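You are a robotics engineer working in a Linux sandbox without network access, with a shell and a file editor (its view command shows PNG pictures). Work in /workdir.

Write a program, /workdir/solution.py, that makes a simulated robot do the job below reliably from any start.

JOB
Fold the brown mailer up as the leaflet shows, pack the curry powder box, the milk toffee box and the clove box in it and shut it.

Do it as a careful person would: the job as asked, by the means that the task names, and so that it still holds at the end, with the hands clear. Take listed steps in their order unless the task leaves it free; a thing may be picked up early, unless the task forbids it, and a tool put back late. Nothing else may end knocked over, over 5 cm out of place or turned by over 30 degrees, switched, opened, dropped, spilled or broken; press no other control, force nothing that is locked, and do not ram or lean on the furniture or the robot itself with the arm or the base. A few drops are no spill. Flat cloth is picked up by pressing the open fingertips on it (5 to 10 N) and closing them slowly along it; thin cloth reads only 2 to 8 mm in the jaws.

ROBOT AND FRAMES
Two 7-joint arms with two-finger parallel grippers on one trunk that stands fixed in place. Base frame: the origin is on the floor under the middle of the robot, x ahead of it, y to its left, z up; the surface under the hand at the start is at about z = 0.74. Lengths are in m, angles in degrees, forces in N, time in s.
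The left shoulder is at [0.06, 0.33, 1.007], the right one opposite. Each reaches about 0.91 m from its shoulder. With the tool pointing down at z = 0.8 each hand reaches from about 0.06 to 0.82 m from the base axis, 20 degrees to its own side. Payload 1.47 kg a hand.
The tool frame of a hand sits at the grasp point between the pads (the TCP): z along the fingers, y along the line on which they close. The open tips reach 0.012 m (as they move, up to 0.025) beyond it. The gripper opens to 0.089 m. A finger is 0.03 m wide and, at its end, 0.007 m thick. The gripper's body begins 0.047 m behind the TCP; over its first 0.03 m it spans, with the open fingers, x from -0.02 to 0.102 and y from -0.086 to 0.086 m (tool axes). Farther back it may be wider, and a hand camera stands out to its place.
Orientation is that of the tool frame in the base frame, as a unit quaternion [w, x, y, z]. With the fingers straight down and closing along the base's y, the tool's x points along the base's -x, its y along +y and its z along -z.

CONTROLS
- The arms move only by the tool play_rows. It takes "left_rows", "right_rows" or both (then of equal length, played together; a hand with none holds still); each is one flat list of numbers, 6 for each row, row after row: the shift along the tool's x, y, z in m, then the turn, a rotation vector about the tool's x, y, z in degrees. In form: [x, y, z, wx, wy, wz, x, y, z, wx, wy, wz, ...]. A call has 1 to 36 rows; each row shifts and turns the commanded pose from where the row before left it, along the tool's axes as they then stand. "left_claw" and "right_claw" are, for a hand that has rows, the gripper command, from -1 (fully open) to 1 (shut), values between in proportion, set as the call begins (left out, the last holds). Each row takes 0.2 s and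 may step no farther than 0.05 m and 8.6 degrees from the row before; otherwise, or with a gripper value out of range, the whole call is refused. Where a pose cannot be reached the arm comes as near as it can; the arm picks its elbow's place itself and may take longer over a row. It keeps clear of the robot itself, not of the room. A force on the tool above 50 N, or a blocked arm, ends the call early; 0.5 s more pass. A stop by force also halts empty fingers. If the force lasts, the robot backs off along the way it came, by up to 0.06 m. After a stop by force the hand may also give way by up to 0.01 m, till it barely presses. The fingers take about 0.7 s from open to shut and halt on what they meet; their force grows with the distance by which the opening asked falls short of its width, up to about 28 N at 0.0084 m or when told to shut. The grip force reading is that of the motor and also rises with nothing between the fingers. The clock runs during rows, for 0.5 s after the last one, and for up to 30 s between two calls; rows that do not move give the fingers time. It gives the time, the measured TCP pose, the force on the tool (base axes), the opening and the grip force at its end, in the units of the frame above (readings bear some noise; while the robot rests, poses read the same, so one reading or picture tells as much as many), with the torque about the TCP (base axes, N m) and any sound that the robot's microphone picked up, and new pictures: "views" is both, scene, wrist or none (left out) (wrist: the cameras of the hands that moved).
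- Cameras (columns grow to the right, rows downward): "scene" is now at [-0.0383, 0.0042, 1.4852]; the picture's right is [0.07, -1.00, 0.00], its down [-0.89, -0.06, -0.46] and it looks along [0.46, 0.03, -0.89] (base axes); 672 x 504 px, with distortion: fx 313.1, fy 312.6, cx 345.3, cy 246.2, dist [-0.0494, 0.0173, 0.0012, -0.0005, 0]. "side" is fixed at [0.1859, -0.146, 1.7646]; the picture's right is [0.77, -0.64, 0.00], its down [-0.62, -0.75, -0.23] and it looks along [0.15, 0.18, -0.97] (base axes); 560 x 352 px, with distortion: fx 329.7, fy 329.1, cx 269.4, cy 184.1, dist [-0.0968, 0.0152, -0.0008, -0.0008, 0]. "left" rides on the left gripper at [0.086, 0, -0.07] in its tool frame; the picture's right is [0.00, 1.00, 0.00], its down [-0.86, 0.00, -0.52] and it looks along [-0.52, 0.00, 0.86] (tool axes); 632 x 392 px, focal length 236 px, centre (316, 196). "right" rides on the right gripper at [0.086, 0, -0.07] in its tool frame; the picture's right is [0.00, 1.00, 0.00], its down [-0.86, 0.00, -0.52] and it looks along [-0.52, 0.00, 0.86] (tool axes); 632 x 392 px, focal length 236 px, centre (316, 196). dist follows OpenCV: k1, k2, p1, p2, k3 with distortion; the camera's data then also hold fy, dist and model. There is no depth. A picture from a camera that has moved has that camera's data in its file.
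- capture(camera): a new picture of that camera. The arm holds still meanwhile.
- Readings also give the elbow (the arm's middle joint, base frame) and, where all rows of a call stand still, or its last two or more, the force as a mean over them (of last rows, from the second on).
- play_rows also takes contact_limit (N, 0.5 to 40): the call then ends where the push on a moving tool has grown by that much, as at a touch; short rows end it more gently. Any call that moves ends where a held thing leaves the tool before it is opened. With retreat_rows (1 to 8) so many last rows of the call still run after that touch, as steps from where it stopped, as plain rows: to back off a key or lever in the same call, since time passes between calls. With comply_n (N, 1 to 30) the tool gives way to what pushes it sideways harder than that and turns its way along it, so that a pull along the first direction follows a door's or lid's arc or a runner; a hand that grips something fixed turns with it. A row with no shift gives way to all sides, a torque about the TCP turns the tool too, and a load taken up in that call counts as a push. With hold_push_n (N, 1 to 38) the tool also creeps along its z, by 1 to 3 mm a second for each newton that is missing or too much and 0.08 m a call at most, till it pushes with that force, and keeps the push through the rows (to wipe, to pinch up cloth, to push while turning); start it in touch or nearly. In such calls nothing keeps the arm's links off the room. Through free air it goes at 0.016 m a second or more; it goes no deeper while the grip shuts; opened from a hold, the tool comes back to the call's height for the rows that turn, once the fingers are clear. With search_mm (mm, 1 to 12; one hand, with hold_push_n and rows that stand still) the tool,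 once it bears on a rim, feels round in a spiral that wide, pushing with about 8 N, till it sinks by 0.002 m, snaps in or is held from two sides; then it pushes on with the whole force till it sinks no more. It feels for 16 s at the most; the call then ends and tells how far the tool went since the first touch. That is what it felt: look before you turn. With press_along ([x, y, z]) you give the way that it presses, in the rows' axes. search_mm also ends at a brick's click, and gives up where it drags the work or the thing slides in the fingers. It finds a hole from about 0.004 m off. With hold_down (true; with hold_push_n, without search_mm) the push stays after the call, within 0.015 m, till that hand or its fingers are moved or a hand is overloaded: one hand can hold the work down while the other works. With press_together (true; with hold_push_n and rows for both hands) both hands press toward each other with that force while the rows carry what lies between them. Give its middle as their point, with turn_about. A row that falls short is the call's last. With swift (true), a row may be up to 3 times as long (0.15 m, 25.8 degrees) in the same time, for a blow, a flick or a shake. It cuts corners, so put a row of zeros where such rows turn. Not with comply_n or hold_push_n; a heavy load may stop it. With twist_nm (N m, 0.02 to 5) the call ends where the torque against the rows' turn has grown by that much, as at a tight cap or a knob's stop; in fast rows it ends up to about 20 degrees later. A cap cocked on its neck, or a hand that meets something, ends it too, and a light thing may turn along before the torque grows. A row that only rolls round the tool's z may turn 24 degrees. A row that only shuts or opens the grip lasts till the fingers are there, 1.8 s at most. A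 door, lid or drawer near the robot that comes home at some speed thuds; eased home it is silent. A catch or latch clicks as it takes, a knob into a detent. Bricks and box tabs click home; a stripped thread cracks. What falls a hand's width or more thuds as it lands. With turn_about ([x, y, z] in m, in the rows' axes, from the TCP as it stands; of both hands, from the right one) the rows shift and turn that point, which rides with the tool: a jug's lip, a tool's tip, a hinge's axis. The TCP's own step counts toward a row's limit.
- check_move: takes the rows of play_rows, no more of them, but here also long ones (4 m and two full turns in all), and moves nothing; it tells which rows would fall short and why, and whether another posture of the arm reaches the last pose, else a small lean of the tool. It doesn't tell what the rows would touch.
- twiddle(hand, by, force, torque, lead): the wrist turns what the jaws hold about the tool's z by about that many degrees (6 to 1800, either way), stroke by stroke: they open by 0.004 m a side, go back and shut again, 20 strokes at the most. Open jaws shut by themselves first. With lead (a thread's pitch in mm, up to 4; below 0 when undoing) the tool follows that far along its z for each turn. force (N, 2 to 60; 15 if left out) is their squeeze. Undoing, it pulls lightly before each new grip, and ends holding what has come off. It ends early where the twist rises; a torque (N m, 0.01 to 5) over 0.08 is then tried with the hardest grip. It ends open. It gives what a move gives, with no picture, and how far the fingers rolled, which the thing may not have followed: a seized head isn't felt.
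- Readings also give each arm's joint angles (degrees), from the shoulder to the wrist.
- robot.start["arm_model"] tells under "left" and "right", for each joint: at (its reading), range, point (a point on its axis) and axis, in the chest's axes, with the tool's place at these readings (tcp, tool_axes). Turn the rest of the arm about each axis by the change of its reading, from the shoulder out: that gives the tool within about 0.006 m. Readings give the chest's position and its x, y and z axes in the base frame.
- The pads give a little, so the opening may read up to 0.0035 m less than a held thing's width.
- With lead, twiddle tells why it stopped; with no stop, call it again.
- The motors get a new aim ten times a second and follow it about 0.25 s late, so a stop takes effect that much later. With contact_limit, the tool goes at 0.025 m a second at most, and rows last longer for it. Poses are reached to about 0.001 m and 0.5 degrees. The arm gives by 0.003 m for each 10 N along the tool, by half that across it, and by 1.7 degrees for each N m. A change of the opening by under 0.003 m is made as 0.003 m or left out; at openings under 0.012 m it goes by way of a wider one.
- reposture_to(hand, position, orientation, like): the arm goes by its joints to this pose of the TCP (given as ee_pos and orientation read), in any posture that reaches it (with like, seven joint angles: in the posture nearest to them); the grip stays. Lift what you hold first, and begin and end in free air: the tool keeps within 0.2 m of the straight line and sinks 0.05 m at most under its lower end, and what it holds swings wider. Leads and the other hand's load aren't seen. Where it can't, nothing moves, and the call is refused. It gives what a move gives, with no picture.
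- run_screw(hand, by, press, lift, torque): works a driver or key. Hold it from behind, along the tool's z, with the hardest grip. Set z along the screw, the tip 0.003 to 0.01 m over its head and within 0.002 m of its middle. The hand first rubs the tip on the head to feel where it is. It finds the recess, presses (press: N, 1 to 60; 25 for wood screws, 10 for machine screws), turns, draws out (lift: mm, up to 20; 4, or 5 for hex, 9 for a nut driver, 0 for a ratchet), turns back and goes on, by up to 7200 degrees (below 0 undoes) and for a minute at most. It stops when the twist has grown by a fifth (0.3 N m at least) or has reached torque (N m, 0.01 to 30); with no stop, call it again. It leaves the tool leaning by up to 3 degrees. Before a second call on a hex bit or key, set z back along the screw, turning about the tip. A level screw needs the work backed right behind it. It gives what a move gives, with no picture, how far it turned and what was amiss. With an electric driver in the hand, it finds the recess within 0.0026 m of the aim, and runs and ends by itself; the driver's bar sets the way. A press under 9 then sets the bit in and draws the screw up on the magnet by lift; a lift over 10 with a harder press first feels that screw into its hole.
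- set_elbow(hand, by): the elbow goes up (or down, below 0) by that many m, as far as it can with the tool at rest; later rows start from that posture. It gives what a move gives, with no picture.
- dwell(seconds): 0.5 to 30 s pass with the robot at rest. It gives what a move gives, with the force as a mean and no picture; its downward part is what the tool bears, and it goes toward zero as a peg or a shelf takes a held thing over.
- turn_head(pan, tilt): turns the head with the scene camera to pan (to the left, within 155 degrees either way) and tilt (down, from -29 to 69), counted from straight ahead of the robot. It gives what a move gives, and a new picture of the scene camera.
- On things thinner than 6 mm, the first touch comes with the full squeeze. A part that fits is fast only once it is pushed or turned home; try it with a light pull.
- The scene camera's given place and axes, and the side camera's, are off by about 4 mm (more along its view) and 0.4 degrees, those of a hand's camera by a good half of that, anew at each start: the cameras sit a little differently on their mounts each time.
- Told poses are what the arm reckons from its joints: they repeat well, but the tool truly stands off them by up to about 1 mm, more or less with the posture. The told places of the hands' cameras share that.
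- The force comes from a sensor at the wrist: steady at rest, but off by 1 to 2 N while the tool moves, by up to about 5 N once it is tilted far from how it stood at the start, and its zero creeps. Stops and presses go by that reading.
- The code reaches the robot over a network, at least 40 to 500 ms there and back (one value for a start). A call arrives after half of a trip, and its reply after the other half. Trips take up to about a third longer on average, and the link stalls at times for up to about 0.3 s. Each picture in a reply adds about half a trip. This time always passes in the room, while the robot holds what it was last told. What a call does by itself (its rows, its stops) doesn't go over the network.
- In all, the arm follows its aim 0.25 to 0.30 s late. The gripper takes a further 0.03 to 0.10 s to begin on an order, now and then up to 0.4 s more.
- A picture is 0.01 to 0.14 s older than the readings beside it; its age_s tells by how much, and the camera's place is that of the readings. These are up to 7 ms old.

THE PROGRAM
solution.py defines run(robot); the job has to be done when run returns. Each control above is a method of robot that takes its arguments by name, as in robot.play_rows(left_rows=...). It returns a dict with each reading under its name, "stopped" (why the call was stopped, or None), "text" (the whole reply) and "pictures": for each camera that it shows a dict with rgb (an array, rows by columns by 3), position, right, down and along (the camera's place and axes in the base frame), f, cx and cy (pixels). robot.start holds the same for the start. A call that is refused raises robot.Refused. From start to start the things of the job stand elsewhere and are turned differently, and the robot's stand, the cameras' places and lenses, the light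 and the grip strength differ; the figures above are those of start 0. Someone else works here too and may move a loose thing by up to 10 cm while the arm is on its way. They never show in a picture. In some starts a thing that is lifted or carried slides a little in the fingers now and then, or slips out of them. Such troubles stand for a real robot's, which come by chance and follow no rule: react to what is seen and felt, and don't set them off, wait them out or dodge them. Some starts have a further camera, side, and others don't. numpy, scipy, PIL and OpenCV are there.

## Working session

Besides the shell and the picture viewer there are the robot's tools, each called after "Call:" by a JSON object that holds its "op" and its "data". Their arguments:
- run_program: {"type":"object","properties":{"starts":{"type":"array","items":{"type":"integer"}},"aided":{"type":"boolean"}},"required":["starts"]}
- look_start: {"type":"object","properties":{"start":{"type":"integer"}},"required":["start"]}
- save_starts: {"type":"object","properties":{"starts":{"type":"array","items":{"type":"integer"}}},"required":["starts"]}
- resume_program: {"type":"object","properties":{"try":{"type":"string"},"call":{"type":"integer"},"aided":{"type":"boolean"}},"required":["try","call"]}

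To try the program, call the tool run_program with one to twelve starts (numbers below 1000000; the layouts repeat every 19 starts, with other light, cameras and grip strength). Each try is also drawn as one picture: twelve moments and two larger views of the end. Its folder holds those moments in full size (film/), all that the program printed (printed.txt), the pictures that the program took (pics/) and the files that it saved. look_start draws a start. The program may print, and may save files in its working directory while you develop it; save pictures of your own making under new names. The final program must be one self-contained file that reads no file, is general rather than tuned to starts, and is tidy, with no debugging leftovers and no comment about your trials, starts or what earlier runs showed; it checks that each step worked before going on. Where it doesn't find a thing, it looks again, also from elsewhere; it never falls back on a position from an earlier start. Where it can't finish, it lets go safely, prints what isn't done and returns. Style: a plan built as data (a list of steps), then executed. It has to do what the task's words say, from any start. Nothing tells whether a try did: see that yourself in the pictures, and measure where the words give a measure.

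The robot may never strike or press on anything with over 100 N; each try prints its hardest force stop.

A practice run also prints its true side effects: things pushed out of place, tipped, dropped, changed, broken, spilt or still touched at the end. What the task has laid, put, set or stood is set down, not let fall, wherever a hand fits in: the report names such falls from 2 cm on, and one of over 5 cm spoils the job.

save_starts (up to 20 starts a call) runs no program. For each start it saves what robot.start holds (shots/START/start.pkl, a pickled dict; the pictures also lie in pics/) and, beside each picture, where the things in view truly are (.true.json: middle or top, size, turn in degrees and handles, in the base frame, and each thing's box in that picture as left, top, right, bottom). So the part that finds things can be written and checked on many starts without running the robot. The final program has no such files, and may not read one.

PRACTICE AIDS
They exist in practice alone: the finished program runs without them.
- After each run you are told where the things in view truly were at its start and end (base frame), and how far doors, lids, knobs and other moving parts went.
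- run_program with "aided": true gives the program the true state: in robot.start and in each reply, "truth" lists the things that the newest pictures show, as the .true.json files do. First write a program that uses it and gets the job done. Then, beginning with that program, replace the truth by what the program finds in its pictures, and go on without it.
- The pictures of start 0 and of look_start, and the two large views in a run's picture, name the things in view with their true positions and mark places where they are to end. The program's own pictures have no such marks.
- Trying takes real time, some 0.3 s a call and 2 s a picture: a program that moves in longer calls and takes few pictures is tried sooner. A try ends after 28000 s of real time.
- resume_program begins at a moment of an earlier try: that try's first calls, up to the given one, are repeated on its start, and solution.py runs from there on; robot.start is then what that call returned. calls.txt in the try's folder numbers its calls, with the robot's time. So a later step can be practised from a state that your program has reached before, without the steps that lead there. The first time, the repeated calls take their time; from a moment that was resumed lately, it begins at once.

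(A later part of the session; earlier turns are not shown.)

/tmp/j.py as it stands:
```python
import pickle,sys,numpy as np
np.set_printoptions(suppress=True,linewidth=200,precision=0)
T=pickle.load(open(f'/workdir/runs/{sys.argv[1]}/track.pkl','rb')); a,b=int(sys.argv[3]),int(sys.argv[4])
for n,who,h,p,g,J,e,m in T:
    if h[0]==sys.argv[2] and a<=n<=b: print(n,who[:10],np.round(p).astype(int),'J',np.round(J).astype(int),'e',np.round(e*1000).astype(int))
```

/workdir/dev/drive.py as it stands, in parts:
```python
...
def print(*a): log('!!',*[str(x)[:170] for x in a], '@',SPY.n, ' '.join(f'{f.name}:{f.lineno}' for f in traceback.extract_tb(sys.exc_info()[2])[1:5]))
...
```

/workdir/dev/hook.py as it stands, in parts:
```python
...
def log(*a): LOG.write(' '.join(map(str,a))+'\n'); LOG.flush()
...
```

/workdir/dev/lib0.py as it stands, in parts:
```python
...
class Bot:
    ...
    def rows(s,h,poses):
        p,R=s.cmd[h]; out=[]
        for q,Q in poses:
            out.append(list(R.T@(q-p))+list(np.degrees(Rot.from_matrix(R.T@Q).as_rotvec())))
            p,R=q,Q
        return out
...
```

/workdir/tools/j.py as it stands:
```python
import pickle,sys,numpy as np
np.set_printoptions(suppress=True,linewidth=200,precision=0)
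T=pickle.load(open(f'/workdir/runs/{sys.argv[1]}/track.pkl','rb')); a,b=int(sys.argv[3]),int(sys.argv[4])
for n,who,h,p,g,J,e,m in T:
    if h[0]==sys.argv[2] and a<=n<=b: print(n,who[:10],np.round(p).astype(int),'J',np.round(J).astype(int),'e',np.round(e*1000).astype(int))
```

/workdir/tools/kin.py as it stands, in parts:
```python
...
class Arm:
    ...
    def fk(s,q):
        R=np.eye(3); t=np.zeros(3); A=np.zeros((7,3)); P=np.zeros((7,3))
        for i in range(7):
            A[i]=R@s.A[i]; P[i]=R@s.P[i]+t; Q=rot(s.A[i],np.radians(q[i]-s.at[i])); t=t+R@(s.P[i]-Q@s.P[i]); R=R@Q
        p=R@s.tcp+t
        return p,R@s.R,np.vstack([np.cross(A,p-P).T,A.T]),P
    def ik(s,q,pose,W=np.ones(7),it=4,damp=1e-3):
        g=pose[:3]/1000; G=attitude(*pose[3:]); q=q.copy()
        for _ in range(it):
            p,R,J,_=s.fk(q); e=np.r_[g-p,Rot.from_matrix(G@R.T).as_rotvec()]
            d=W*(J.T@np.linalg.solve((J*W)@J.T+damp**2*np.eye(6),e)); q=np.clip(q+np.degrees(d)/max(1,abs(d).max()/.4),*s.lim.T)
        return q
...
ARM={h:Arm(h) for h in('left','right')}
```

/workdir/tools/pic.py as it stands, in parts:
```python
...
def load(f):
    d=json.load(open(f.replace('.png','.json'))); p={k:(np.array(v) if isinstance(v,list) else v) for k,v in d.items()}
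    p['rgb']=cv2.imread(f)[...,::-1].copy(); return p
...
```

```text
truly, at the end (base frame, m): brown mailer middle [0.396, 0.305, 0.741], turned -78.0 degrees; curry powder box middle [0.403, -0.11, 0.75], turned -175.0 degrees; brown mailer inside top [0.4, 0.306, 0.743], turned -78.0 degrees; milk toffee box middle [0.37, -0.202, 0.749], turned 85.0 degrees; clove box middle [0.605, 0.03, 0.749], turned 93.0 degrees; brown mailer right lid wing middle [0.457, 0.218, 0.859], turned to 54.4 degrees (shut 90.0, open 0.0); brown mailer tuck flap middle [0.458, 0.318, 0.939], turned to 0.7 degrees (shut 90.0, open 0.0); brown mailer left lid wing middle [0.432, 0.422, 0.858], turned to -0.3 degrees (shut 90.0, open 0.0); brown mailer left wall top middle [0.376, 0.396, 0.803], turned to 88.3 degrees (shut 90.0, open 0.0); brown mailer right wall top middle [0.415, 0.214, 0.802], turned to 92.9 degrees (shut 90.0, open 0.0); brown mailer lid middle [0.454, 0.318, 0.857], turned to -2.7 degrees (shut 90.0, open 0.0); brown mailer left outer wall middle [0.375, 0.399, 0.772], turned to 89.5 degrees (shut 90.0, open 0.0); brown mailer right outer wall middle [0.416, 0.211, 0.772], turned to 89.6 degrees (shut 90.0, open 0.0); brown mailer left inner wall middle [0.377, 0.392, 0.773], turned to 91.1 degrees (shut 90.0, open 0.0); brown mailer left front ear middle [0.345, 0.389, 0.771], turned to 89.5 degrees (shut 90.0, open 0.0); brown mailer right inner wall middle [0.414, 0.218, 0.772], turned to 86.4 degrees (shut 90.0, open 0.0)
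truly, parts that move: brown mailer right inner wall turns from 90 (shut) to 0 (open) degrees: 0 at the start, 0 to 108.9 on the way, 86.4 at the end; brown mailer front wall turns from 90 (shut) to 0 (open) degrees: 0 at the start, 0 to 142.3 on the way, 89.6 at the end; brown mailer right wall top turns from 90 (shut) to 0 (open) degrees: 0 at the start, -1.1 to 98.8 on the way, 92.9 at the end; brown mailer left outer wall turns from 90 (shut) to 0 (open) degrees: -0 at the start, -0 to 90.4 on the way, 89.5 at the end; brown mailer left front ear turns from 90 (shut) to 0 (open) degrees: -0 at the start, -16.3 to 142.4 on the way, 89.5 at the end; brown mailer back wall turns from 90 (shut) to 0 (open) degrees: -0 at the start, -0 to 146.8 on the way, 89.5 at the end; brown mailer left wall top turns from 90 (shut) to 0 (open) degrees: 0 at the start, 0 to 99.3 on the way, 88.3 at the end; brown mailer left back ear turns from 90 (shut) to 0 (open) degrees: 0 at the start, -24 to 134.8 on the way, 89.5 at the end

start 12: the program ran to its end; ended at 837 s after 393 calls; force stops 5, the hardest at 52 N; side effects: none; picture: runs/057_start12/film.png
truly, at the start (base frame, m): brown mailer middle [0.327, 0.093, 0.741], turned -85.0 degrees; curry powder box middle [0.603, -0.201, 0.75], turned 54.0 degrees; brown mailer inside top [0.331, 0.093, 0.743], turned -85.0 degrees; milk toffee box middle [0.497, -0.158, 0.749], turned 41.0 degrees; clove box middle [0.366, -0.199, 0.749], turned 42.0 degrees; brown mailer back wall middle [0.414, 0.101, 0.741], turned to -0.0 degrees (shut 90.0, open 0.0); brown mailer lid middle [0.499, 0.109, 0.741], turned to -0.0 degrees (shut 90.0, open 0.0); brown mailer left lid wing middle [0.49, 0.215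, 0.741], turned to 0.0 degrees (shut 90.0, open 0.0); brown mailer left back ear middle [0.402, 0.218, 0.741], turned to 0.0 degrees (shut 90.0, open 0.0); brown mailer tuck flap middle [0.58, 0.117, 0.741], turned to -0.0 degrees (shut 90.0, open 0.0); brown mailer right lid wing middle [0.51, 0.002, 0.741], turned to 0.0 degrees (shut 90.0, open 0.0); brown mailer right back ear middle [0.424, -0.016, 0.741], turned to 0.0 degrees (shut 90.0, open 0.0); brown mailer left outer wall middle [0.315, 0.219, 0.741], turned to -0.0 degrees (shut 90.0, open 0.0); cup lid middle [0.535, -0.372, 0.746], turned 90.0 degrees; brown mailer left wall top middle [0.312, 0.252, 0.741], turned to 0.0 degrees (shut 90.0, open 0.0); brown mailer right outer wall middle [0.339, -0.033, 0.741], turned to -0.0 degrees (shut 90.0, open 0.0)
truly, at the end (base frame, m): brown mailer middle [0.4, 0.138, 0.741], turned -90.0 degrees; curry powder box middle [0.603, -0.201, 0.75], turned 54.0 degrees; brown mailer inside top [0.404, 0.138, 0.743], turned -90.0 degrees; milk toffee box middle [0.497, -0.158, 0.749], turned 41.0 degrees; clove box middle [0.366, -0.199, 0.749], turned 42.0 degrees; brown mailer right lid wing middle [0.459, 0.031, 0.858], turned to -0.7 degrees (shut 90.0, open 0.0); brown mailer tuck flap middle [0.46, 0.138, 0.939], turned to 0.9 degrees (shut 90.0, open 0.0); brown mailer left lid wing middle [0.459, 0.245, 0.858], turned to -0.1 degrees (shut 90.0, open 0.0); brown mailer lid middle [0.459, 0.138, 0.857], turned to 0.6 degrees (shut 90.0, open 0.0); brown mailer right front ear middle [0.367, 0.042, 0.771], turned to 80.0 degrees (shut 90.0, open 0.0); brown mailer right back ear middle [0.432, 0.041, 0.771], turned to 79.6 degrees (shut 90.0, open 0.0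); brown mailer right wall top middle [0.399, -0.022, 0.742], turned to 0.8 degrees (shut 90.0, open 0.0); brown mailer right outer wall middle [0.399, 0.012, 0.742], turned to 0.6 degrees (shut 90.0, open 0.0); brown mailer right inner wall middle [0.399, -0.055, 0.743], turned to 0.6 degrees (shut 90.0, open 0.0); brown mailer left wall top middle [0.4, 0.231, 0.803], turned to 86.5 degrees (shut 90.0, open 0.0); brown mailer front wall middle [0.343, 0.139, 0.772], turned to 89.7 degrees (shut 90.0, open 0.0)
truly, parts that move: brown mailer back wall turns from 90 (shut) to 0 (open) degrees: -0 at the start, -0 to 146.1 on the way, 88.4 at the end; brown mailer lid turns from 90 (shut) to 0 (open) degrees: -0 at the start, -0.1 to 14.1 on the way, 0.6 at the end; brown mailer left lid wing turns from 90 (shut) to 0 (open) degrees: 0 at the start, -0.1 to 0 on the way, -0.1 at the end; brown mailer left back ear turns from 90 (shut) to 0 (open) degrees: 0 at the start, -22.2 to 133.9 on the way, 89.5 at the end; brown mailer tuck flap turns from 90 (shut) to 0 (open) degrees: -0 at the start, -0 to 4.5 on the way, 0.9 at the end; brown mailer right lid wing turns from 90 (shut) to 0 (open) degrees: 0 at the start, -0.9 to 0 on the way, -0.7 at the end; brown mailer right back ear turns from 90 (shut) to 0 (open) degrees: 0 at the start, -22.2 to 137.4 on the way, 79.6 at the end; brown mailer left outer wall turns from 90 (shut) to 0 (open) degrees: -0 at the start, -0 to 90.4 on the way, 89.5 at the end

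start 14: the program ran to its end; ended at 1358 s after 698 calls; force stops 0; side effects: none; picture: runs/057_start14/film.png
truly, at the start (base frame, m): brown mailer middle [0.416, 0.275, 0.741], turned -85.0 degrees; curry powder box middle [0.339, -0.041, 0.75], turned 134.0 degrees; brown mailer inside top [0.42, 0.275, 0.743], turned -85.0 degrees; milk toffee box middle [0.583, 0.002, 0.749], turned 22.0 degrees; clove box middle [0.463, -0.034, 0.749], turned -103.0 degrees; brown mailer left outer wall middle [0.406, 0.401, 0.741], turned to -0.0 degrees (shut 90.0, open 0.0); brown mailer back wall middle [0.503, 0.282, 0.741], turned to -0.0 degrees (shut 90.0, open 0.0); brown mailer left back ear middle [0.492, 0.399, 0.741], turned to 0.0 degrees (shut 90.0, open 0.0); brown mailer front wall middle [0.329, 0.268, 0.741], turned to 0.0 degrees (shut 90.0, open 0.0); brown mailer left wall top middle [0.403, 0.435, 0.741], turned to 0.0 degrees (shut 90.0, open 0.0); brown mailer left front ear middle [0.321, 0.385, 0.741], turned to -0.0 degrees (shut 90.0, open 0.0); brown mailer left inner wall middle [0.401, 0.468, 0.741], turned to 0.0 degrees (shut 90.0, open 0.0); brown mailer right inner wall middle [0.431, 0.082, 0.741], turned to 0.0 degrees (shut 90.0, open 0.0); brown mailer lid middle [0.588, 0.289, 0.741], turned to -0.0 degrees (shut 90.0, open 0.0); brown mailer left lid wing middle [0.58, 0.395, 0.741], turned to 0.0 degrees (shut 90.0, open 0.0); brown mailer right outer wall middle [0.426, 0.149, 0.741], turned to -0.0 degrees (shut 90.0, open 0.0)
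truly, at the end (base frame, m): brown mailer middle [0.247, 0.213, 0.741], turned -96.0 degrees; curry powder box middle [0.26, 0.271, 0.753], turned 176.0 degrees; brown mailer inside top [0.251, 0.213, 0.743], turned -96.0 degrees; milk toffee box middle [0.253, 0.153, 0.752], turned 174.0 degrees; clove box middle [0.251, 0.213, 0.752], turned -5.0 degrees; brown mailer tuck flap middle [0.249, 0.213, 0.912], turned to 69.8 degrees (shut 90.0, open 0.0); brown mailer left lid wing middle [0.276, 0.298, 0.851], turned to 82.5 degrees (shut 90.0, open 0.0); brown mailer right lid wing middle [0.259, 0.125, 0.851], turned to 84.7 degrees (shut 90.0, open 0.0); brown mailer right wall top middle [0.238, 0.121, 0.803], turned to 83.6 degrees (shut 90.0, open 0.0); brown mailer left wall top middle [0.256, 0.305, 0.803], turned to 89.6 degrees (shut 90.0, open 0.0); brown mailer lid middle [0.289, 0.209, 0.856], turned to 13.5 degrees (shut 90.0, open 0.0); brown mailer left outer wall middle [0.257, 0.309, 0.772], turned to 89.5 degrees (shut 90.0, open 0.0); brown mailer right outer wall middle [0.238, 0.118, 0.772], turned to 89.6 degrees (shut 90.0, open 0.0); brown mailer right inner wall middle [0.238, 0.125, 0.773], turned to 95.7 degrees (shut 90.0, open 0.0); brown mailer left inner wall middle [0.256, 0.302, 0.773], turned to 89.7 degrees (shut 90.0, open 0.0); brown mailer left front ear middle [0.225, 0.308, 0.771], turned to 89.5 degrees (shut 90.0, open 0.0)
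truly, parts that move: brown mailer left outer wall turns from 90 (shut) to 0 (open) degrees: -0 at the start, -0 to 90.5 on the way, 89.5 at the end; brown mailer back wall turns from 90 (shut) to 0 (open) degrees: -0 at the start, -0 to 146.2 on the way, 90.7 at the end; brown mailer left back ear turns from 90 (shut) to 0 (open) degrees: 0 at the start, -22.4 to 130.5 on the way, 89.5 at the end; brown mailer front wall turns from 90 (shut) to 0 (open) degrees: 0 at the start, 0 to 140.8 on the way, 89.7 at the end; brown mailer left wall top turns from 90 (shut) to 0 (open) degrees: 0 at the start, 0 to 99 on the way, 89.6 at the end; brown mailer left front ear turns from 90 (shut) to 0 (open) degrees: -0 at the start, -12.3 to 138.8 on the way, 89.5 at the end; brown mailer left inner wall turns from 90 (shut) to 0 (open) degrees: 0 at the start, 0 to 109.6 on the way, 89.7 at the end; brown mailer right inner wall turns from 90 (shut) to 0 (open) degrees: 0 at the start, 0 to 109.5 on the way, 95.7 at the end

start 15: the program ran to its end; ended at 1459 s after 640 calls; force stops 0; side effects: none; picture: runs/057_start15/film.png
truly, at the start (base frame, m): brown mailer middle [0.377, 0.09, 0.741], turned -70.0 degrees; curry powder box middle [0.277, -0.199, 0.75], turned -104.0 degrees; brown mailer inside top [0.381, 0.092, 0.743], turned -70.0 degrees; milk toffee box middle [0.361, -0.233, 0.749], turned -93.0 degrees; clove box middle [0.497, -0.236, 0.749], turned 50.0 degrees; brown mailer right inner wall middle [0.442, -0.092, 0.741], turned to 0.0 degrees (shut 90.0, open 0.0); brown mailer back wall middle [0.459, 0.12, 0.741], turned to -0.0 degrees (shut 90.0, open 0.0); brown mailer front wall middle [0.295, 0.061, 0.741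], turned to 0.0 degrees (shut 90.0, open 0.0); brown mailer left outer wall middle [0.335, 0.21, 0.741], turned to -0.0 degrees (shut 90.0, open 0.0); brown mailer right wall top middle [0.431, -0.061, 0.741], turned to 0.0 degrees (shut 90.0, open 0.0); brown mailer left back ear middle [0.419, 0.23, 0.741], turned to 0.0 degrees (shut 90.0, open 0.0); brown mailer left front ear middle [0.257, 0.172, 0.741], turned to -0.0 degrees (shut 90.0, open 0.0); brown mailer right outer wall middle [0.419, -0.029, 0.741], turned to -0.0 degrees (shut 90.0, open 0.0); brown mailer left wall top middle [0.324, 0.242, 0.741], turned to 0.0 degrees (shut 90.0, open 0.0); brown mailer right front ear middle [0.336, -0.049, 0.741], turned to -0.0 degrees (shut 90.0, open 0.0); brown mailer right back ear middle [0.497, 0.008, 0.741], turned to 0.0 degrees (shut 90.0, open 0.0)
truly, at the end (base frame, m): brown mailer middle [0.343, 0.078, 0.741], turned -85.0 degrees; curry powder box middle [0.341, 0.128, 0.753], turned 11.0 degrees; brown mailer inside top [0.347, 0.078, 0.743], turned -85.0 degrees; milk toffee box middle [0.349, 0.027, 0.752], turned 2.0 degrees; clove box middle [0.341, 0.076, 0.752], turned -175.0 degrees; brown mailer left wall top middle [0.336, 0.171, 0.803], turned to 84.1 degrees (shut 90.0, open 0.0); brown mailer right wall top middle [0.351, -0.014, 0.803], turned to 85.1 degrees (shut 90.0, open 0.0); brown mailer left lid wing middle [0.337, 0.163, 0.778], turned to 89.0 degrees (shut 90.0, open 0.0); brown mailer right lid wing middle [0.351, -0.006, 0.778], turned to 89.0 degrees (shut 90.0, open 0.0); brown mailer left outer wall middle [0.336, 0.174, 0.772], turned to 89.6 degrees (shut 90.0, open 0.0); brown mailer left inner wall middle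 [0.336, 0.167, 0.773], turned to 95.2 degrees (shut 90.0, open 0.0); brown mailer right outer wall middle [0.351, -0.018, 0.772], turned to 89.6 degrees (shut 90.0, open 0.0); brown mailer right inner wall middle [0.351, -0.01, 0.773], turned to 94.2 degrees (shut 90.0, open 0.0); brown mailer left front ear middle [0.304, 0.168, 0.771], turned to 89.5 degrees (shut 90.0, open 0.0); brown mailer right front ear middle [0.319, -0.017, 0.771], turned to 89.5 degrees (shut 90.0, open 0.0); brown mailer left back ear middle [0.367, 0.173, 0.77], turned to 89.5 degrees (shut 90.0, open 0.0)
truly, parts that move: brown mailer right inner wall turns from 90 (shut) to 0 (open) degrees: 0 at the start, 0 to 110.1 on the way, 94.2 at the end; brown mailer back wall turns from 90 (shut) to 0 (open) degrees: -0 at the start, -0 to 145.8 on the way, 91.1 at the end; brown mailer front wall turns from 90 (shut) to 0 (open) degrees: 0 at the start, 0 to 143.7 on the way, 89.3 at the end; brown mailer left outer wall turns from 90 (shut) to 0 (open) degrees: -0 at the start, -0 to 90.4 on the way, 89.6 at the end; brown mailer right wall top turns from 90 (shut) to 0 (open) degrees: 0 at the start, -1.1 to 98.6 on the way, 85.1 at the end; brown mailer left back ear turns from 90 (shut) to 0 (open) degrees: 0 at the start, -21.3 to 134 on the way, 89.5 at the end; brown mailer left front ear turns from 90 (shut) to 0 (open) degrees: -0 at the start, -20.3 to 138.9 on the way, 89.5 at the end; brown mailer right outer wall turns from 90 (shut) to 0 (open) degrees: -0 at the start, -1.6 to 90.4 on the way, 89.6 at the end
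  return _methods._mean(a, axis=axis, dtype=dtype,
  ret = ret.dtype.type(ret / rcount)

start 16: the program ran to its end; ended at 1535 s after 764 calls; force stops 0; side effects: mailer flap is still touched; picture: runs/057_start16/film.png
truly, at the start (base frame, m): brown mailer middle [0.393, 0.182, 0.741], turned -68.0 degrees; curry powder box middle [0.267, -0.065, 0.75], turned 118.0 degrees; brown mailer inside top [0.397, 0.183, 0.743], turned -68.0 degrees; milk toffee box middle [0.37, -0.109, 0.749], turned 32.0 degrees; clove box middle [0.499, -0.144, 0.749], turned 53.0 degrees; brown mailer back wall middle [0.474, 0.214, 0.741], turned to -0.0 degrees (shut 90.0, open 0.0); brown mailer front wall middle [0.313, 0.149, 0.741], turned to 0.0 degrees (shut 90.0, open 0.0); brown mailer right outer wall middle [0.44, 0.064, 0.741], turned to 0.0 degrees (shut 90.0, open 0.0); brown mailer right back ear middle [0.516, 0.104, 0.741], turned to 0.0 degrees (shut 90.0, open 0.0); brown mailer left back ear middle [0.429, 0.322, 0.741], turned to 0.0 degrees (shut 90.0, open 0.0); brown mailer left outer wall middle [0.346, 0.299, 0.741], turned to -0.0 degrees (shut 90.0, open 0.0); brown mailer right inner wall middle [0.465, 0.002, 0.742], turned to 0.0 degrees (shut 90.0, open 0.0); brown mailer lid middle [0.553, 0.246, 0.741], turned to -0.0 degrees (shut 90.0, open 0.0); cup lid middle [0.485, -0.322, 0.746], turned 90.0 degrees; brown mailer right wall top middle [0.453, 0.033, 0.741], turned to -0.0 degrees (shut 90.0, open 0.0); brown mailer right front ear middle [0.357, 0.041, 0.741], turned to -0.0 degrees (shut 90.0, open 0.0)
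truly, at the end (base frame, m): brown mailer middle [0.263, 0.218, 0.741], turned -106.0 degrees; curry powder box middle [0.29, 0.275, 0.753], turned 165.0 degrees; brown mailer inside top [0.267, 0.217, 0.743], turned -106.0 degrees; milk toffee box middle [0.259, 0.154, 0.752], turned 162.0 degrees; clove box middle [0.27, 0.215, 0.752], turned 166.0 degrees; brown mailer tuck flap middle [0.253, 0.221, 0.892], turned to 94.3 degrees (shut 90.0, open 0.0); brown mailer lid middle [0.296, 0.209, 0.853], turned to 20.7 degrees (shut 90.0, open 0.0); brown mailer left lid wing middle [0.3, 0.299, 0.846], turned to 82.8 degrees (shut 90.0, open 0.0); brown mailer right lid wing middle [0.253, 0.13, 0.846], turned to 82.3 degrees (shut 90.0, open 0.0); brown mailer front wall middle [0.209, 0.233, 0.772], turned to 89.8 degrees (shut 90.0, open 0.0); brown mailer left wall top middle [0.288, 0.308, 0.803], turned to 86.3 degrees (shut 90.0, open 0.0); brown mailer right wall top middle [0.238, 0.129, 0.803], turned to 85.1 degrees (shut 90.0, open 0.0); brown mailer left front ear middle [0.257, 0.316, 0.771], turned to 89.5 degrees (shut 90.0, open 0.0); brown mailer left inner wall middle [0.287, 0.304, 0.773], turned to 93.0 degrees (shut 90.0, open 0.0); brown mailer left outer wall middle [0.289, 0.311, 0.772], turned to 89.6 degrees (shut 90.0, open 0.0); brown mailer back wall middle [0.317, 0.203, 0.772], turned to 91.3 degrees (shut 90.0, open 0.0)
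truly, parts that move: brown mailer back wall turns from 90 (shut) to 0 (open) degrees: -0 at the start, -0 to 146.9 on the way, 91.3 at the end; brown mailer front wall turns from 90 (shut) to 0 (open) degrees: 0 at the start, 0 to 143.2 on the way, 89.8 at the end; brown mailer right outer wall turns from 90 (shut) to 0 (open) degrees: 0 at the start, -1.2 to 90.4 on the way, 89.6 at the end; brown mailer right back ear turns from 90 (shut) to 0 (open) degrees: 0 at the start, -23.8 to 132.2 on the way, 89.5 at the end; brown mailer left back ear turns from 90 (shut) to 0 (open) degrees: 0 at the start, -23.8 to 133.7 on the way, 89.5 at the end; brown mailer left outer wall turns from 90 (shut) to 0 (open) degrees: -0 at the start, -0 to 90.4 on the way, 89.6 at the end; brown mailer right inner wall turns from 90 (shut) to 0 (open) degrees: 0 at the start, 0 to 107 on the way, 94.2 at the end; brown mailer lid turns from 90 (shut) to 0 (open) degrees: -0 at the start, -1 to 27.9 on the way, 20.7 at the end

start 17: the program ran to its end; ended at 1310 s after 711 calls; force stops 1, the hardest at 53 N; side effects: none; picture: runs/057_start17/film.png
truly, at the start (base frame, m): brown mailer middle [0.432, 0.142, 0.741], turned -71.0 degrees; curry powder box middle [0.397, -0.117, 0.75], turned -73.0 degrees; brown mailer inside top [0.436, 0.143, 0.743], turned -71.0 degrees; milk toffee box middle [0.516, -0.129, 0.749], turned -123.0 degrees; clove box middle [0.647, -0.103, 0.749], turned 175.0 degrees; cup lid middle [0.667, -0.3, 0.746], turned 90.0 degrees; cup lid middle [0.585, -0.322, 0.746], turned 90.0 degrees; cup lid middle [0.581, -0.404, 0.746], turned 90.0 degrees; brown mailer right inner wall middle [0.496, -0.041, 0.741],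 turned to 0.0 degrees (shut 90.0, open 0.0); brown mailer right wall top middle [0.485, -0.01, 0.741], turned to 0.0 degrees (shut 90.0, open 0.0); brown mailer left outer wall middle [0.391, 0.261, 0.741], turned to -0.0 degrees (shut 90.0, open 0.0); brown mailer left wall top middle [0.38, 0.293, 0.741], turned to 0.0 degrees (shut 90.0, open 0.0); brown mailer right outer wall middle [0.474, 0.022, 0.741], turned to -0.0 degrees (shut 90.0, open 0.0); brown mailer left back ear middle [0.475, 0.281, 0.741], turned to 0.0 degrees (shut 90.0, open 0.0); brown mailer left front ear middle [0.313, 0.225, 0.741], turned to -0.0 degrees (shut 90.0, open 0.0); box cover middle [0.75, -0.452, 0.767], turned 90.0 degrees
truly, at the end (base frame, m): brown mailer middle [0.31, 0.226, 0.741], turned -94.0 degrees; curry powder box middle [0.322, 0.285, 0.753], turned -5.0 degrees; brown mailer inside top [0.314, 0.226, 0.743], turned -94.0 degrees; milk toffee box middle [0.315, 0.174, 0.752], turned -8.0 degrees; clove box middle [0.313, 0.226, 0.752], turned 176.0 degrees; brown mailer left lid wing middle [0.337, 0.311, 0.851], turned to 83.8 degrees (shut 90.0, open 0.0); brown mailer right lid wing middle [0.324, 0.137, 0.851], turned to 82.5 degrees (shut 90.0, open 0.0); brown mailer tuck flap middle [0.312, 0.226, 0.913], turned to 68.2 degrees (shut 90.0, open 0.0); brown mailer lid middle [0.352, 0.223, 0.856], turned to 13.1 degrees (shut 90.0, open 0.0); brown mailer left wall top middle [0.317, 0.319, 0.803], turned to 84.6 degrees (shut 90.0, open 0.0); brown mailer right wall top middle [0.304, 0.134, 0.803], turned to 84.4 degrees (shut 90.0, open 0.0); brown mailer left back ear middle [0.347, 0.316, 0.77], turned to 89.5 degrees (shut 90.0, open 0.0); brown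 mailer right back ear middle [0.335, 0.132, 0.77], turned to 89.5 degrees (shut 90.0, open 0.0); brown mailer left outer wall middle [0.317, 0.322, 0.772], turned to 89.6 degrees (shut 90.0, open 0.0); brown mailer left inner wall middle [0.316, 0.315, 0.773], turned to 94.7 degrees (shut 90.0, open 0.0); brown mailer right outer wall middle [0.303, 0.13, 0.772], turned to 89.6 degrees (shut 90.0, open 0.0)
truly, parts that move: brown mailer right inner wall turns from 90 (shut) to 0 (open) degrees: 0 at the start, 0 to 108.8 on the way, 94.9 at the end; brown mailer right wall top turns from 90 (shut) to 0 (open) degrees: 0 at the start, -1.1 to 98.8 on the way, 84.4 at the end; brown mailer left outer wall turns from 90 (shut) to 0 (open) degrees: -0 at the start, -0 to 90.4 on the way, 89.6 at the end; brown mailer left wall top turns from 90 (shut) to 0 (open) degrees: 0 at the start, 0 to 99.4 on the way, 84.6 at the end; brown mailer right outer wall turns from 90 (shut) to 0 (open) degrees: -0 at the start, -2.4 to 90.4 on the way, 89.6 at the end; brown mailer left back ear turns from 90 (shut) to 0 (open) degrees: 0 at the start, -26.2 to 133 on the way, 89.5 at the end; brown mailer left front ear turns from 90 (shut) to 0 (open) degrees: -0 at the start, -16.8 to 139.8 on the way, 89.5 at the end; brown mailer left inner wall turns from 90 (shut) to 0 (open) degrees: 0 at the start, 0 to 110.6 on the way, 94.7 at the end

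start 18: the program ran to its end; ended at 1336 s after 696 calls; force stops 0; side effects: mailer is still touched; picture: runs/057_start18/film.png
truly, at the start (base frame, m): brown mailer middle [0.381, 0.183, 0.741], turned -96.0 degrees; curry powder box middle [0.543, -0.032, 0.75], turned 82.0 degrees; brown mailer inside top [0.385, 0.183, 0.743], turned -96.0 degrees; milk toffee box middle [0.314, -0.115, 0.749], turned 70.0 degrees; clove box middle [0.432, -0.071, 0.749], turned 10.0 degrees; cup lid middle [0.485, -0.272, 0.746], turned 90.0 degrees; brown mailer right inner wall middle [0.362, -0.009, 0.741], turned to 0.0 degrees (shut 90.0, open 0.0); cup lid middle [0.567, -0.25, 0.746], turned 90.0 degrees; brown mailer right wall top middle [0.365, 0.024, 0.741], turned to 0.0 degrees (shut 90.0, open 0.0); brown mailer right back ear middle [0.455, 0.058, 0.741], turned to 0.0 degrees (shut 90.0, open 0.0); brown mailer right outer wall middle [0.368, 0.057, 0.741], turned to -0.0 degrees (shut 90.0, open 0.0); brown mailer right lid wing middle [0.543, 0.06, 0.741], turned to 0.0 degrees (shut 90.0, open 0.0); cup lid middle [0.481, -0.354, 0.746], turned 90.0 degrees; brown mailer left outer wall middle [0.393, 0.309, 0.741], turned to -0.0 degrees (shut 90.0, open 0.0); brown mailer left wall top middle [0.396, 0.343, 0.741], turned to 0.0 degrees (shut 90.0, open 0.0); brown mailer left back ear middle [0.477, 0.292, 0.741], turned to 0.0 degrees (shut 90.0, open 0.0)
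truly, at the end (base frame, m): brown mailer middle [0.235, 0.308, 0.741], turned -128.0 degrees; curry powder box middle [0.277, 0.346, 0.753], turned 147.0 degrees; brown mailer inside top [0.238, 0.305, 0.743], turned -128.0 degrees; milk toffee box middle [0.206, 0.247, 0.752], turned 142.0 degrees; clove box middle [0.237, 0.3, 0.752], turned -34.0 degrees; brown mailer tuck flap middle [0.242, 0.302, 0.918], turned to 61.5 degrees (shut 90.0, open 0.0); brown mailer left lid wing middle [0.308, 0.363, 0.853], turned to 79.6 degrees (shut 90.0, open 0.0); brown mailer right lid wing middle [0.201, 0.225, 0.853], turned to 84.3 degrees (shut 90.0, open 0.0); brown mailer right wall top middle [0.178, 0.235, 0.803], turned to 82.3 degrees (shut 90.0, open 0.0); brown mailer left wall top middle [0.291, 0.381, 0.802], turned to 93.5 degrees (shut 90.0, open 0.0); brown mailer lid middle [0.271, 0.28, 0.856], turned to 10.8 degrees (shut 90.0, open 0.0); brown mailer left outer wall middle [0.293, 0.384, 0.772], turned to 89.6 degrees (shut 90.0, open 0.0); brown mailer right outer wall middle [0.176, 0.232, 0.772], turned to 89.6 degrees (shut 90.0, open 0.0); brown mailer right inner wall middle [0.18, 0.238, 0.773], turned to 96.9 degrees (shut 90.0, open 0.0); brown mailer right front ear middle [0.153, 0.254, 0.771], turned to 89.5 degrees (shut 90.0, open 0.0); brown mailer left front ear middle [0.266, 0.401, 0.771], turned to 89.5 degrees (shut 90.0, open 0.0)
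truly, parts that move: brown mailer right inner wall turns from 90 (shut) to 0 (open) degrees: 0 at the start, 0 to 109.1 on the way, 96.9 at the end; brown mailer right wall top turns from 90 (shut) to 0 (open) degrees: 0 at the start, -1.1 to 98.7 on the way, 82.3 at the end; brown mailer right back ear turns from 90 (shut) to 0 (open) degrees: 0 at the start, -23.9 to 132.8 on the way, 89.5 at the end; brown mailer right outer wall turns from 90 (shut) to 0 (open) degrees: -0 at the start, -1.9 to 90.4 on the way, 89.6 at the end; brown mailer right lid wing turns from 90 (shut) to 0 (open) degrees: 0 at the start, 0 to 144.8 on the way, 84.3 at the end; brown mailer left outer wall turns from 90 (shut) to 0 (open) degrees: -0 at the start, -0 to 90.4 on the way, 89.6 at the end; brown mailer left wall top turns from 90 (shut) to 0 (open) degrees: 0 at the start, 0 to 99.3 on the way, 93.5 at the end; brown mailer left back ear turns from 90 (shut) to 0 (open) degrees: 0 at the start, -23.9 to 132.6 on the way, 89.5 at the end
```

```bash
cd /workdir; for s in 0 5 7 10 11 12 15; do R=runs/057_start$s; echo "#### $s"; grep -h "^== [A-Z]\|^!!" $R/log.txt | cut -c1-150 | head -7; done
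```

```text
#### 0
!! raise the back wall: the left hand did not get where it was sent @ 115 raise_back_wall:1065 go:452 play:578
== GAVE UP lFE=84 rBE=72 rFE=79
#### 5
!! raise the back wall: the left hand did not get where it was sent @ 100 raise_back_wall:1065 go:452 play:578
!! fold the right ears in: the mailer does not look as it should @ 214 fold_ears:1115 confirm:814 spied:1684 locate:790
== GAVE UP B=35 F=74 lFE=-7 Lid=5 rBE=-2 rFE=82
#### 7
!! fold and lock the right wall: stopped in row 8 (left hand): the force on the tool passed its limit at 53 N (the readings are from after the stop); 
!! fold and lock the right wall: stopped in row 5 (left hand): the force on the tool passed its limit at 50 N (the readings are from after the stop); 
!! fold and lock the right wall: stopped in row 2 (left hand): the force on the tool passed its limit at 50 N (the readings are from after the stop); 
== GAVE UP F=90 lTop=86 rBE=77 rFE=80
#### 10
!! making room to raise the back wall: stopped in row 4 (right hand): the force on the tool passed its limit at 50 N (the readings are from after the 
!! letting go: stopped in row 7 (right hand): the arm was blocked (hand on the other arm); the commanded pose is now the measured one @ 81 let_go:758 
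!! fold the right ears in: stopped in row 3 (left hand): the force on the tool passed its limit at 50 N (the readings are from after the stop); the co
!! fold and lock the right wall: stopped in row 2 (left hand): the force on the tool passed its limit at 50 N (the readings are from after the stop); 
!! fold and lock the right wall: stopped in row 6 (left hand): the force on the tool passed its limit at 50 N (the readings are from after the stop); 
!! fold and lock the right wall: stopped in row 4 (left hand): the force on the tool passed its limit at 50 N (the readings are from after the stop); 
== GAVE UP F=90 lTop=93 rBE=75 rFE=82
#### 11
!! checking after: fold and lock the right wall: it found no way there; nothing moved @ 359 side_wall_locked:1512 look:799 perch:745 reposture:475
!! pack the curry powder box: stopped in row 4 (right hand): the force on the tool changed by as much as was asked; the commanded pose now lies on the
!! checking after: pack the curry powder box: the right hand did not get where it was sent @ 477 box_inside:1522 go:452 play:578
!! pack the curry powder box: the right fingers shut to 0 mm, not on what they should @ 512 pack:1327 pick_up:1319 grasp:1031
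!! pack the curry powder box: stopped in row 4 (right hand): the force on the tool changed by as much as was asked; the commanded pose now lies on the
!! checking after: pack the curry powder box: the right hand did not get where it was sent @ 566 box_inside:1522 go:452 play:578
== GAVE UP lFE=90 lI=91 lO=90 lTop=88 Lid=-3 rI=86 rW=54 rO=90 rTop=93
#### 12
!! fold the right ears in: stopped in row 4 (left hand): the force on the tool passed its limit at 52 N (the readings are from after the stop); the co
!! fold the right ears in: stopped in row 3 (left hand): the force on the tool passed its limit at 50 N (the readings are from after the stop); the co
!! fold and lock the right wall: stopped in row 2 (left hand): the force on the tool passed its limit at 50 N (the readings are from after the stop); 
!! fold and lock the right wall: stopped in row 11 (left hand): the force on the tool passed its limit at 50 N (the readings are from after the stop);
!! fold and lock the right wall: stopped in row 5 (left hand): the force on the tool passed its limit at 52 N (the readings are from after the stop); 
== GAVE UP F=90 lTop=86 rBE=80 rFE=80
#### 15
== END lBE=90 lFE=90 lI=95 lW=89 lO=90 lTop=84 rFE=90 rI=94 rW=89 rO=90 rTop=85
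```

```bash
cd /workdir && for s in 7 10; do grep -B4 -A1 "STOP" runs/057_start$s/log.txt | cut -c1-170 | head -24; echo; done; python3 - <<'E'
import pickle,glob,numpy as np
np.set_printoptions(suppress=True,linewidth=200,precision=0)
import re
for r in sorted(glob.glob('runs/05[37]_*')):
    L=open(r+'/log.txt').read().split('\n'); T=pickle.load(open(r+'/track.pkl','rb'))
    for l in L:
        if 'STOP' in l and 'passed its limit' in l:
            n=int(l.split()[0]); h='left' if '(left hand)' in l else 'right'; t=[t for t in T if t[0]<=n and t[2]==h][-1]; print(r[5:],n,l.split()[1],h,t[0],t[5],t[3])
E
```

```text
286 grip_side_wall l[-3.6 91.7 11.5] F[-0.4 0.5 0.4]  
287 grasp l[-3.6 91.8 11.2] F[-0.3 0.3 0.3] g9.2  
288 fold_right_wall l[-0.6 90.5 5.9] F[-3.8 2.2 18.9]  
   >> 289 r [395.1  84.7  -0.2] err [ 1.4 -0.1 -0.2] sup 0.87 [0.2 0.4 0.1] B=88 F=90 lBE=90 lFE=90 lI=98 lO=90 lTop=82
290 lift_side_wall r[-12.4 -167.9 202. ] F[-0.2 -0.1 0.7] g51.7 STOP stopped in row 8 (left hand): the force on the tool passed its limit at 53 N (the readings 
!! fold and lock the right wall: stopped in row 8 (left hand): the force on the tool passed its limit at 53 N (the readings are from after the stop); the commanded pose i
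--
310 grasp l[-4.5 91.6 10.6] F[-0.5 0.6 0.3] g9.2  
311 fold_right_wall l[-1.1 90.1 6.7] F[-3.3 2.5 18. ]  
   >> 312 r [398.6  79.9   0.1] err [ 1.3 -0.1  0.1] sup 0.87 [0.2 0.4 0.1] B=88 F=90 lBE=90 lFE=90 lI=97 lO=90 lTop=84
313 lift_side_wall (28) r[-0.4 -247.4 130.1] F[0.1 -0.1 0.1] g52.4  
314 pry r[-1.1 -249.4 32.1] F[-0.4 -0.1 0.4] g52.4 STOP stopped in row 5 (left hand): the force on the tool passed its limit at 50 N (the readings 
!! fold and lock the right wall: stopped in row 5 (left hand): the force on the tool passed its limit at 50 N (the readings are from after the stop); the commanded pose i
--
341 grip_side_wall l[-4.2 91.8 78.7] F[-0.2 0.4 0.2] g30.1  
342 grip_side_wall l[-4.2 91.9 10.1] F[-0.3 0.8 0.4]  
343 grasp l[-4.2 91.7 10. ] F[-0.5 0.7 0.3] g9.2  
344 fold_right_wall l[-1.8 91. 4.9] F[-4.8 2.3 18.1]  
345 perch r[-20.8 -149.6 200.4] F[-0.3 -0.4 0.6] g0.0 STOP stopped in row 2 (left hand): the force on the tool passed its limit at 50 N (the readings 
!! fold and lock the right wall: stopped in row 2 (left hand): the force on the tool passed its limit at 50 N (the readings are from after the stop); the commanded pose i

75 grasp r[-56.6 -39.8 27.4] F[0.2 -0.1 0.3] g2.8  
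76 make_room r[-86.5 92.7 28.1] F[0.4 -0.3 0.8]  
77 make_room r[-58.7 -40.1 28. ] F[0.4 0. 0.7] g31.9  
78 make_room (7) r[-58.7 -41.1 134.3] F[1.4 -1.5 -5.9]  
79 perch r[-49.4 -84.2 159.7] F[0.8 -2.9 -1.1] g0.0 STOP stopped in row 4 (right hand): the force on the tool passed its limit at 50 N (the reading 
!! making room to raise the back wall: stopped in row 4 (right hand): the force on the tool passed its limit at 50 N (the readings are from after the stop) (hand on the o
80 let_go r[-50. -83.5 159.3] F[0.8 -3.1 -2. ] g0.0  
81 let_go r[-53.5 -107.9 198. ] F[-0.6 -1.8 -0.9] STOP stopped in row 7 (right hand): the arm was blocked (hand on the other arm); the commanded  
!! letting go: stopped in row 7 (right hand): the arm was blocked (hand on the other arm); the commanded pose is now the measured one @ 81 let_go:758 go:452 play:569
--
156 fold_ears l[-13.3 39.6 90.9] F[0.7 0.1 0.1]  
157 pin l[-15.9 40.8 41.6] F[0.4 0.4 0. ]  
158 pin l[-16. 40.3 14.5] F[0.3 0.7 0. ]  
159 pin l[-15. 40.5 4.2] F[0.7 0.6 1.1] TOUCH 
160 pin l[-13.7 39.7 4. ] F[-4.2 3.8 16.2] STOP stopped in row 3 (left hand): the force on the tool passed its limit at 50 N (the readings 
!! fold the right ears in: stopped in row 3 (left hand): the force on the tool passed its limit at 50 N (the readings are from after the stop); the commanded pose is now 
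--
354 pry (31) r[-1.4 -250.3 32. ] F[0.9 0.4 -0.5] g52.4  
355 pry r[-1.1 -250.6 5.4] F[0.4 0.1 -0.4]  
356 pry (27) r[-1. -251. 0.2] F[0.9 -0.2 -0.6] TOUCH 
357 pry r[-1.1 -247.9 0.8] F[0.6 0.3 -0.6]  
358 pry r[-1.2 -247.8 0.7] F[0.8 0.4 -0.1] STOP stopped in row 2 (left hand): the force on the tool passed its limit at 50 N (the readings 
!! fold and lock the right wall: stopped in row 2 (left hand): the force on the tool passed its limit at 50 N (the readings are from after the stop); the commanded pose i
--

053_start13 399 let_go left 397 [  65.   -6.  -67.  164.  -36.   10. -147.] [ 390.  294.  771. -180.  -11.   -0.]
053_start14 41 pry left 33 [ 26.  24. -40. 133.  58.  63. -53.] [446. 310. 765.   4.   5.  36.]
053_start14 71 pry left 63 [ 34.  28. -49. 132.  62.  67. -55.] [448. 313. 764.   4.   5.  36.]
057_start10 79 perch right 79 [ 23.  13.  44. 112. -11.  58. -19.] [288. 128. 924.  91.  -1.  -0.]
057_start10 160 pin left 160 [  97.  -10.  -76.  163.  -24.   16. -148.] [ 341.  172.  768. -192.   -3.    5.]
057_start10 358 pry left 350 [  83.  -12.  -82.  161.  -53.   15. -129.] [ 388.  268.  773. -180.  -11.   -0.]
057_start10 383 pry left 379 [  84.  -12.  -82.  161.  -52.   16. -129.] [ 387.  266.  773. -180.  -10.   -0.]
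057_start10 412 pry left 404 [  84.  -12.  -82.  161.  -52.   16. -128.] [ 390.  262.  775. -180.  -11.   -0.]
057_start12 125 pin left 125 [ 134.  -10. -107.  155.  -27.   18. -128.] [ 361.  134.  768. -179.   -4.    4.]
057_start12 152 pin left 152 [ 134.  -10. -108.  156.  -30.   17. -125.] [ 362.  133.  768. -179.   -5.    4.]
057_start12 327 perch left 326 [  95.   -9.  -88.  160.  -47.   14. -128.] [ 389.  238.  771. -180.  -10.   -0.]
057_start12 350 fold_right_wall left 350 [ 102.   -7.  -93.  160.  -41.   13. -132.] [ 394.  234.  770. -180.  -10.   -0.]
057_start12 380 pry left 371 [  99.   -3.  -87.  161.  -28.   11. -140.] [ 394.  230.  770. -180.  -10.   -0.]
057_start17 146 pin left 146 [  95.  -10.  -84.  161.  -26.   17. -144.] [ 372.  222.  768. -180.   -4.    4.]
057_start7 290 lift_side_wall left 288 [ 132.   -5. -112.  157.  -39.   14. -123.] [ 387.  177.  771. -180.  -11.   -0.]
057_start7 314 pry left 311 [ 133.   -7. -112.  156.  -41.   16. -121.] [ 389.  172.  772. -180.  -10.   -0.]
057_start7 345 perch left 344 [  94.   -7.  -86.  161.  -42.   13. -132.] [ 390.  240.  770. -180.  -10.   -0.]
```

```bash
cd /workdir && python3 tools/j.py 057_start7 l 262 292 | cut -c1-140; grep -n "reposture" runs/057_start7/calls.txt | tr '\n' ';'; python3 tools/j.py 057_start10 r 66 82 | cut -c1-140;  python3 tools/j.py 057_start10 l 50 82 | cut -c1-140 | tail -3
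```

```text
262 lock_side_ [ 385  172  781 -180   -8    0] J [  54   -1  -29  157  -12   16 -143] e [ 105  311 1301]
263 lock_side_ [ 385  175  782 -180   -8    0] J [  54   -1  -29  158  -13   17 -143] e [ 104  313 1301]
264 lock_side_ [ 385  178  782 -180   -8    0] J [  54   -1  -29  158  -14   17 -143] e [ 104  314 1301]
265 lock_side_ [ 386  177  782 -180   -8    0] J [  54   -1  -29  157  -13   17 -143] e [ 104  313 1301]
266 lock_side_ [ 385  176  851 -180   -8    0] J [  52  -16  -26  155  -19   33 -139] e [  57  371 1302]
267 lock_side_ [ 386  175  845 -180   -8    0] J [  52  -14  -27  155  -19   32 -139] e [  61  367 1302]
268 lock_side_ [ 385  173  831 -180   -8    0] J [  52  -12  -27  156  -18   28 -139] e [  70  356 1303]
269 lock_side_ [ 386  172  829 -180   -8    0] J [  52  -11  -27  156  -18   28 -139] e [  72  354 1303]
270 lock_side_ [ 385  174  894 -180   -8    0] J [  51  -22  -24  152  -19   43 -139] e [  36  394 1297]
271 perch [ 371  234  964 -180    0    0] J [  49  -32  -28  144  -16   66 -149] e [   0  434 1279]
272 perch [ 391  354 1084 -180    0    0] J [  44  -36  -34  124  -19   88 -164] e [ -20  446 1269]
274 perch [ 370  233  964 -180    0    0] J [  78  -46  -49  142  -34   76 -131] e [  59  521 1235]
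285 grip_side_ [ 383  180  844 -180   -9    0] J [  85  -27  -61  154  -46   40 -119] e [  96  445 1279]
286 grip_side_ [ 385  178  776 -180  -10    0] J [ 112   -4  -91  158  -32   14 -129] e [ 116  329 1299]
287 grasp [ 384  178  776 -180  -10    0] J [ 112   -4  -90  158  -32   14 -129] e [ 116  329 1299]
288 fold_right [ 387  177  771 -180  -11    0] J [ 132   -5 -112  157  -39   14 -123] e [ 128  332 1297]
25:25 50.7 s reposture_to;58:58 129.9 s reposture_to;107:107 258.1 s reposture_to;113:113 272.1 s reposture_to;125:125 297.1 s reposture_to;130:130 304.3 s reposture_to;188:188 462.7 s reposture_to;193:193 476.2 s reposture_to;200:200 488.1 s reposture_to;273:273 643.1 s reposture_to;280:280 658.6 s reposture_to;351:351 773.5 s reposture_to;66 perch [455   0 964 180   0   0] J [ -20   20   68  106  -20   68 -126] e [ 189 -325 1275]
68 perch [464   2 964 180   0   0] J [ -18   22   66  104  -22   69 -126] e [ 198 -324 1271]
69 perch [ 401 -130 1085  180    0    0] J [ -31  -27   48  113   20   86 -168] e [  -7 -244 1284]
71 perch [467   3 964 180   0   0] J [ -18   22   66  104  -22   68 -125] e [ 200 -325 1270]
73 grip_front [378  72 844 122   5  -9] J [ -2  25  53 120 -15  43 -63] e [ 213 -293 1260]
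74 grip_front [378  73 792 122   5  -9] J [  3  31  47 121 -21  36 -60] e [ 239 -282 1240]
75 grasp [378  73 792 122   5  -9] J [  3  31  47 121 -21  36 -60] e [ 239 -281 1240]
76 make_room [279 168 792  90   0 -10] J [ 31  28  34 120 -23  29 -10] e [ 197 -213 1244]
77 make_room [279 168 792  90   0 -10] J [ 31  28  34 120 -23  29 -10] e [ 197 -213 1244]
78 make_room [279 167 899  90   0 -10] J [ 24  17  43 116 -10  44 -18] e [ 155 -248 1277]
79 perch [288 128 924  91  -1   0] J [ 23  13  44 112 -11  58 -19] e [ 142 -256 1284]
80 let_go [288 128 924  91  -1  -1] J [ 22  13  44 113 -11  57 -20] e [ 141 -257 1284]
81 let_go [285 109 962  90   1  10] J [ 26  17  44 100 -14  78 -16] e [ 153 -245 1277]
60 perch [ 398  411 1083   30    0    0] J [ -9 -25  -3 122  -1  83  18] e [ -16  321 1295]
62 perch [ 305  260  964 -180    0    0] J [  47  -50  -25  154  -20   74 -144] e [ -56  487 1232]
82 let_go [ 312  248  996 -180   -1    3] J [  49  -50  -25  149  -17   77 -145] e [ -51  489 1233]
```

```bash
cd /workdir && cat > /tmp/t.py <<'E'
import sys; sys.path.insert(0,'tools')
import kin,numpy as np,pickle,glob,re
np.set_printoptions(suppress=True,linewidth=200,precision=0)
run='runs/057_start7'
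T=pickle.load(open(run+'/track.pkl','rb')); R=pickle.load(open(run+'/rows.pkl','rb'))
rep=[int(l.split()[0]) for l in open(run+'/calls.txt') if 'reposture' in l or 'set_elbow' in l]
for h in('left','right'):
    A=kin.ARM[h]; TT=[t for t in T if t[2]==h]
    for a,b in zip(TT,TT[1:]):
        if any(a[0]<r<b[0] for r in rep): continue
        P=[r for r in R if r[2]==h and r[1]==b[0]-1]
        if not P: continue
        P=P[0][3]
        if len(P)>36 or np.linalg.norm(P[-1][:3]-b[3][:3])>4: continue
        q=np.array(a[5],float)
        for p in P: q=A.ik(q,p,it=3,damp=.01)
        d=b[5]-q
        if abs(d).max()>12: print(h,b[0],b[1],len(P),a[5],'->',b[5],'model',q,'elbow',np.array(b[6])*1000,A.fk(q)[3][3]*1000)
E
python3 /tmp/t.py | cut -c1-230
```

```text
(no output)
```

```bash
cd /workdir && sed -i 's/if abs(d).max()>12:/if abs(d).max()>4 or b[0] in(274,285,286):/' /tmp/t.py && python3 /tmp/t.py | cut -c1-220 | head -30; sed -n 272,286p runs/057_start7/calls.txt | tr '\n' ';'
```

```text
left 3 perch 4 [  29.  -48.  -22.  133.  -16.   93. -167.] -> [  38.  -46.  -11.  134.   -8.   91. -150.] model [  33.  -45.   -8.  134.   -6.   91. -153.] elbow [ -71.  444. 1249.] [ -79.  431. 1250.]
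left 82 pry 8 [  49.   37.  -40.   74.   23.   77. -175.] -> [  38.   41.  -20.   91.   16.   52. -175.] model [  41.   42.  -24.   90.   20.   52. -175.] elbow [ 251.  203. 1197.] [ 247.  194. 1194.]
left 83 pry 6 [  38.   41.  -20.   91.   16.   52. -175.] -> [  33.   42.  -14.   91.   12.   48. -173.] model [  37.   43.  -18.   91.   16.   49. -175.] elbow [ 263.  212. 1190.] [ 260.  202. 1187.]
left 84 pry 3 [  33.   42.  -14.   91.   12.   48. -173.] -> [  29.   42.   -8.   92.    8.   47. -170.] model [  33.   43.  -13.   91.   12.   47. -173.] elbow [ 270.  222. 1189.] [ 266.  211. 1186.]
left 286 grip_side_wall 7 [  85.  -27.  -61.  154.  -46.   40. -119.] -> [ 112.   -4.  -91.  158.  -32.   14. -129.] model [ 112.   -4.  -91.  158.  -31.   14. -129.] elbow [ 116.  329. 1299.] [ 116.  328. 1299.]
left 309 grip_side_wall 7 [  86.  -26.  -62.  154.  -46.   39. -118.] -> [ 122.   -5. -101.  157.  -34.   16. -126.] model [ 120.   -3.  -97.  158.  -28.   14. -131.] elbow [ 123.  332. 1298.] [ 115.  322. 1299.]
right 314 pry 5 [-36. -24.  59. 142.  26.  54. -85.] -> [-72. -10. 100. 148.  18.  32. -74.] model [-75.  -7. 102. 148.  14.  31. -71.] elbow [  92. -259. 1294.] [  97. -271. 1296.]
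272 641.8 s play_rows;273 643.1 s reposture_to;274 644.8 s play_rows;275 646.1 s play_rows;276 648.0 s play_rows;277 649.9 s play_rows;278 651.3 s play_rows;279 653.0 s play_rows;280 658.6 s reposture_to;281 661.1 s play_rows;282 661.2 s capture;283 661.7 s capture;284 662.3 s capture;285 664.1 s play_rows;286 667.5 s play_rows;
```

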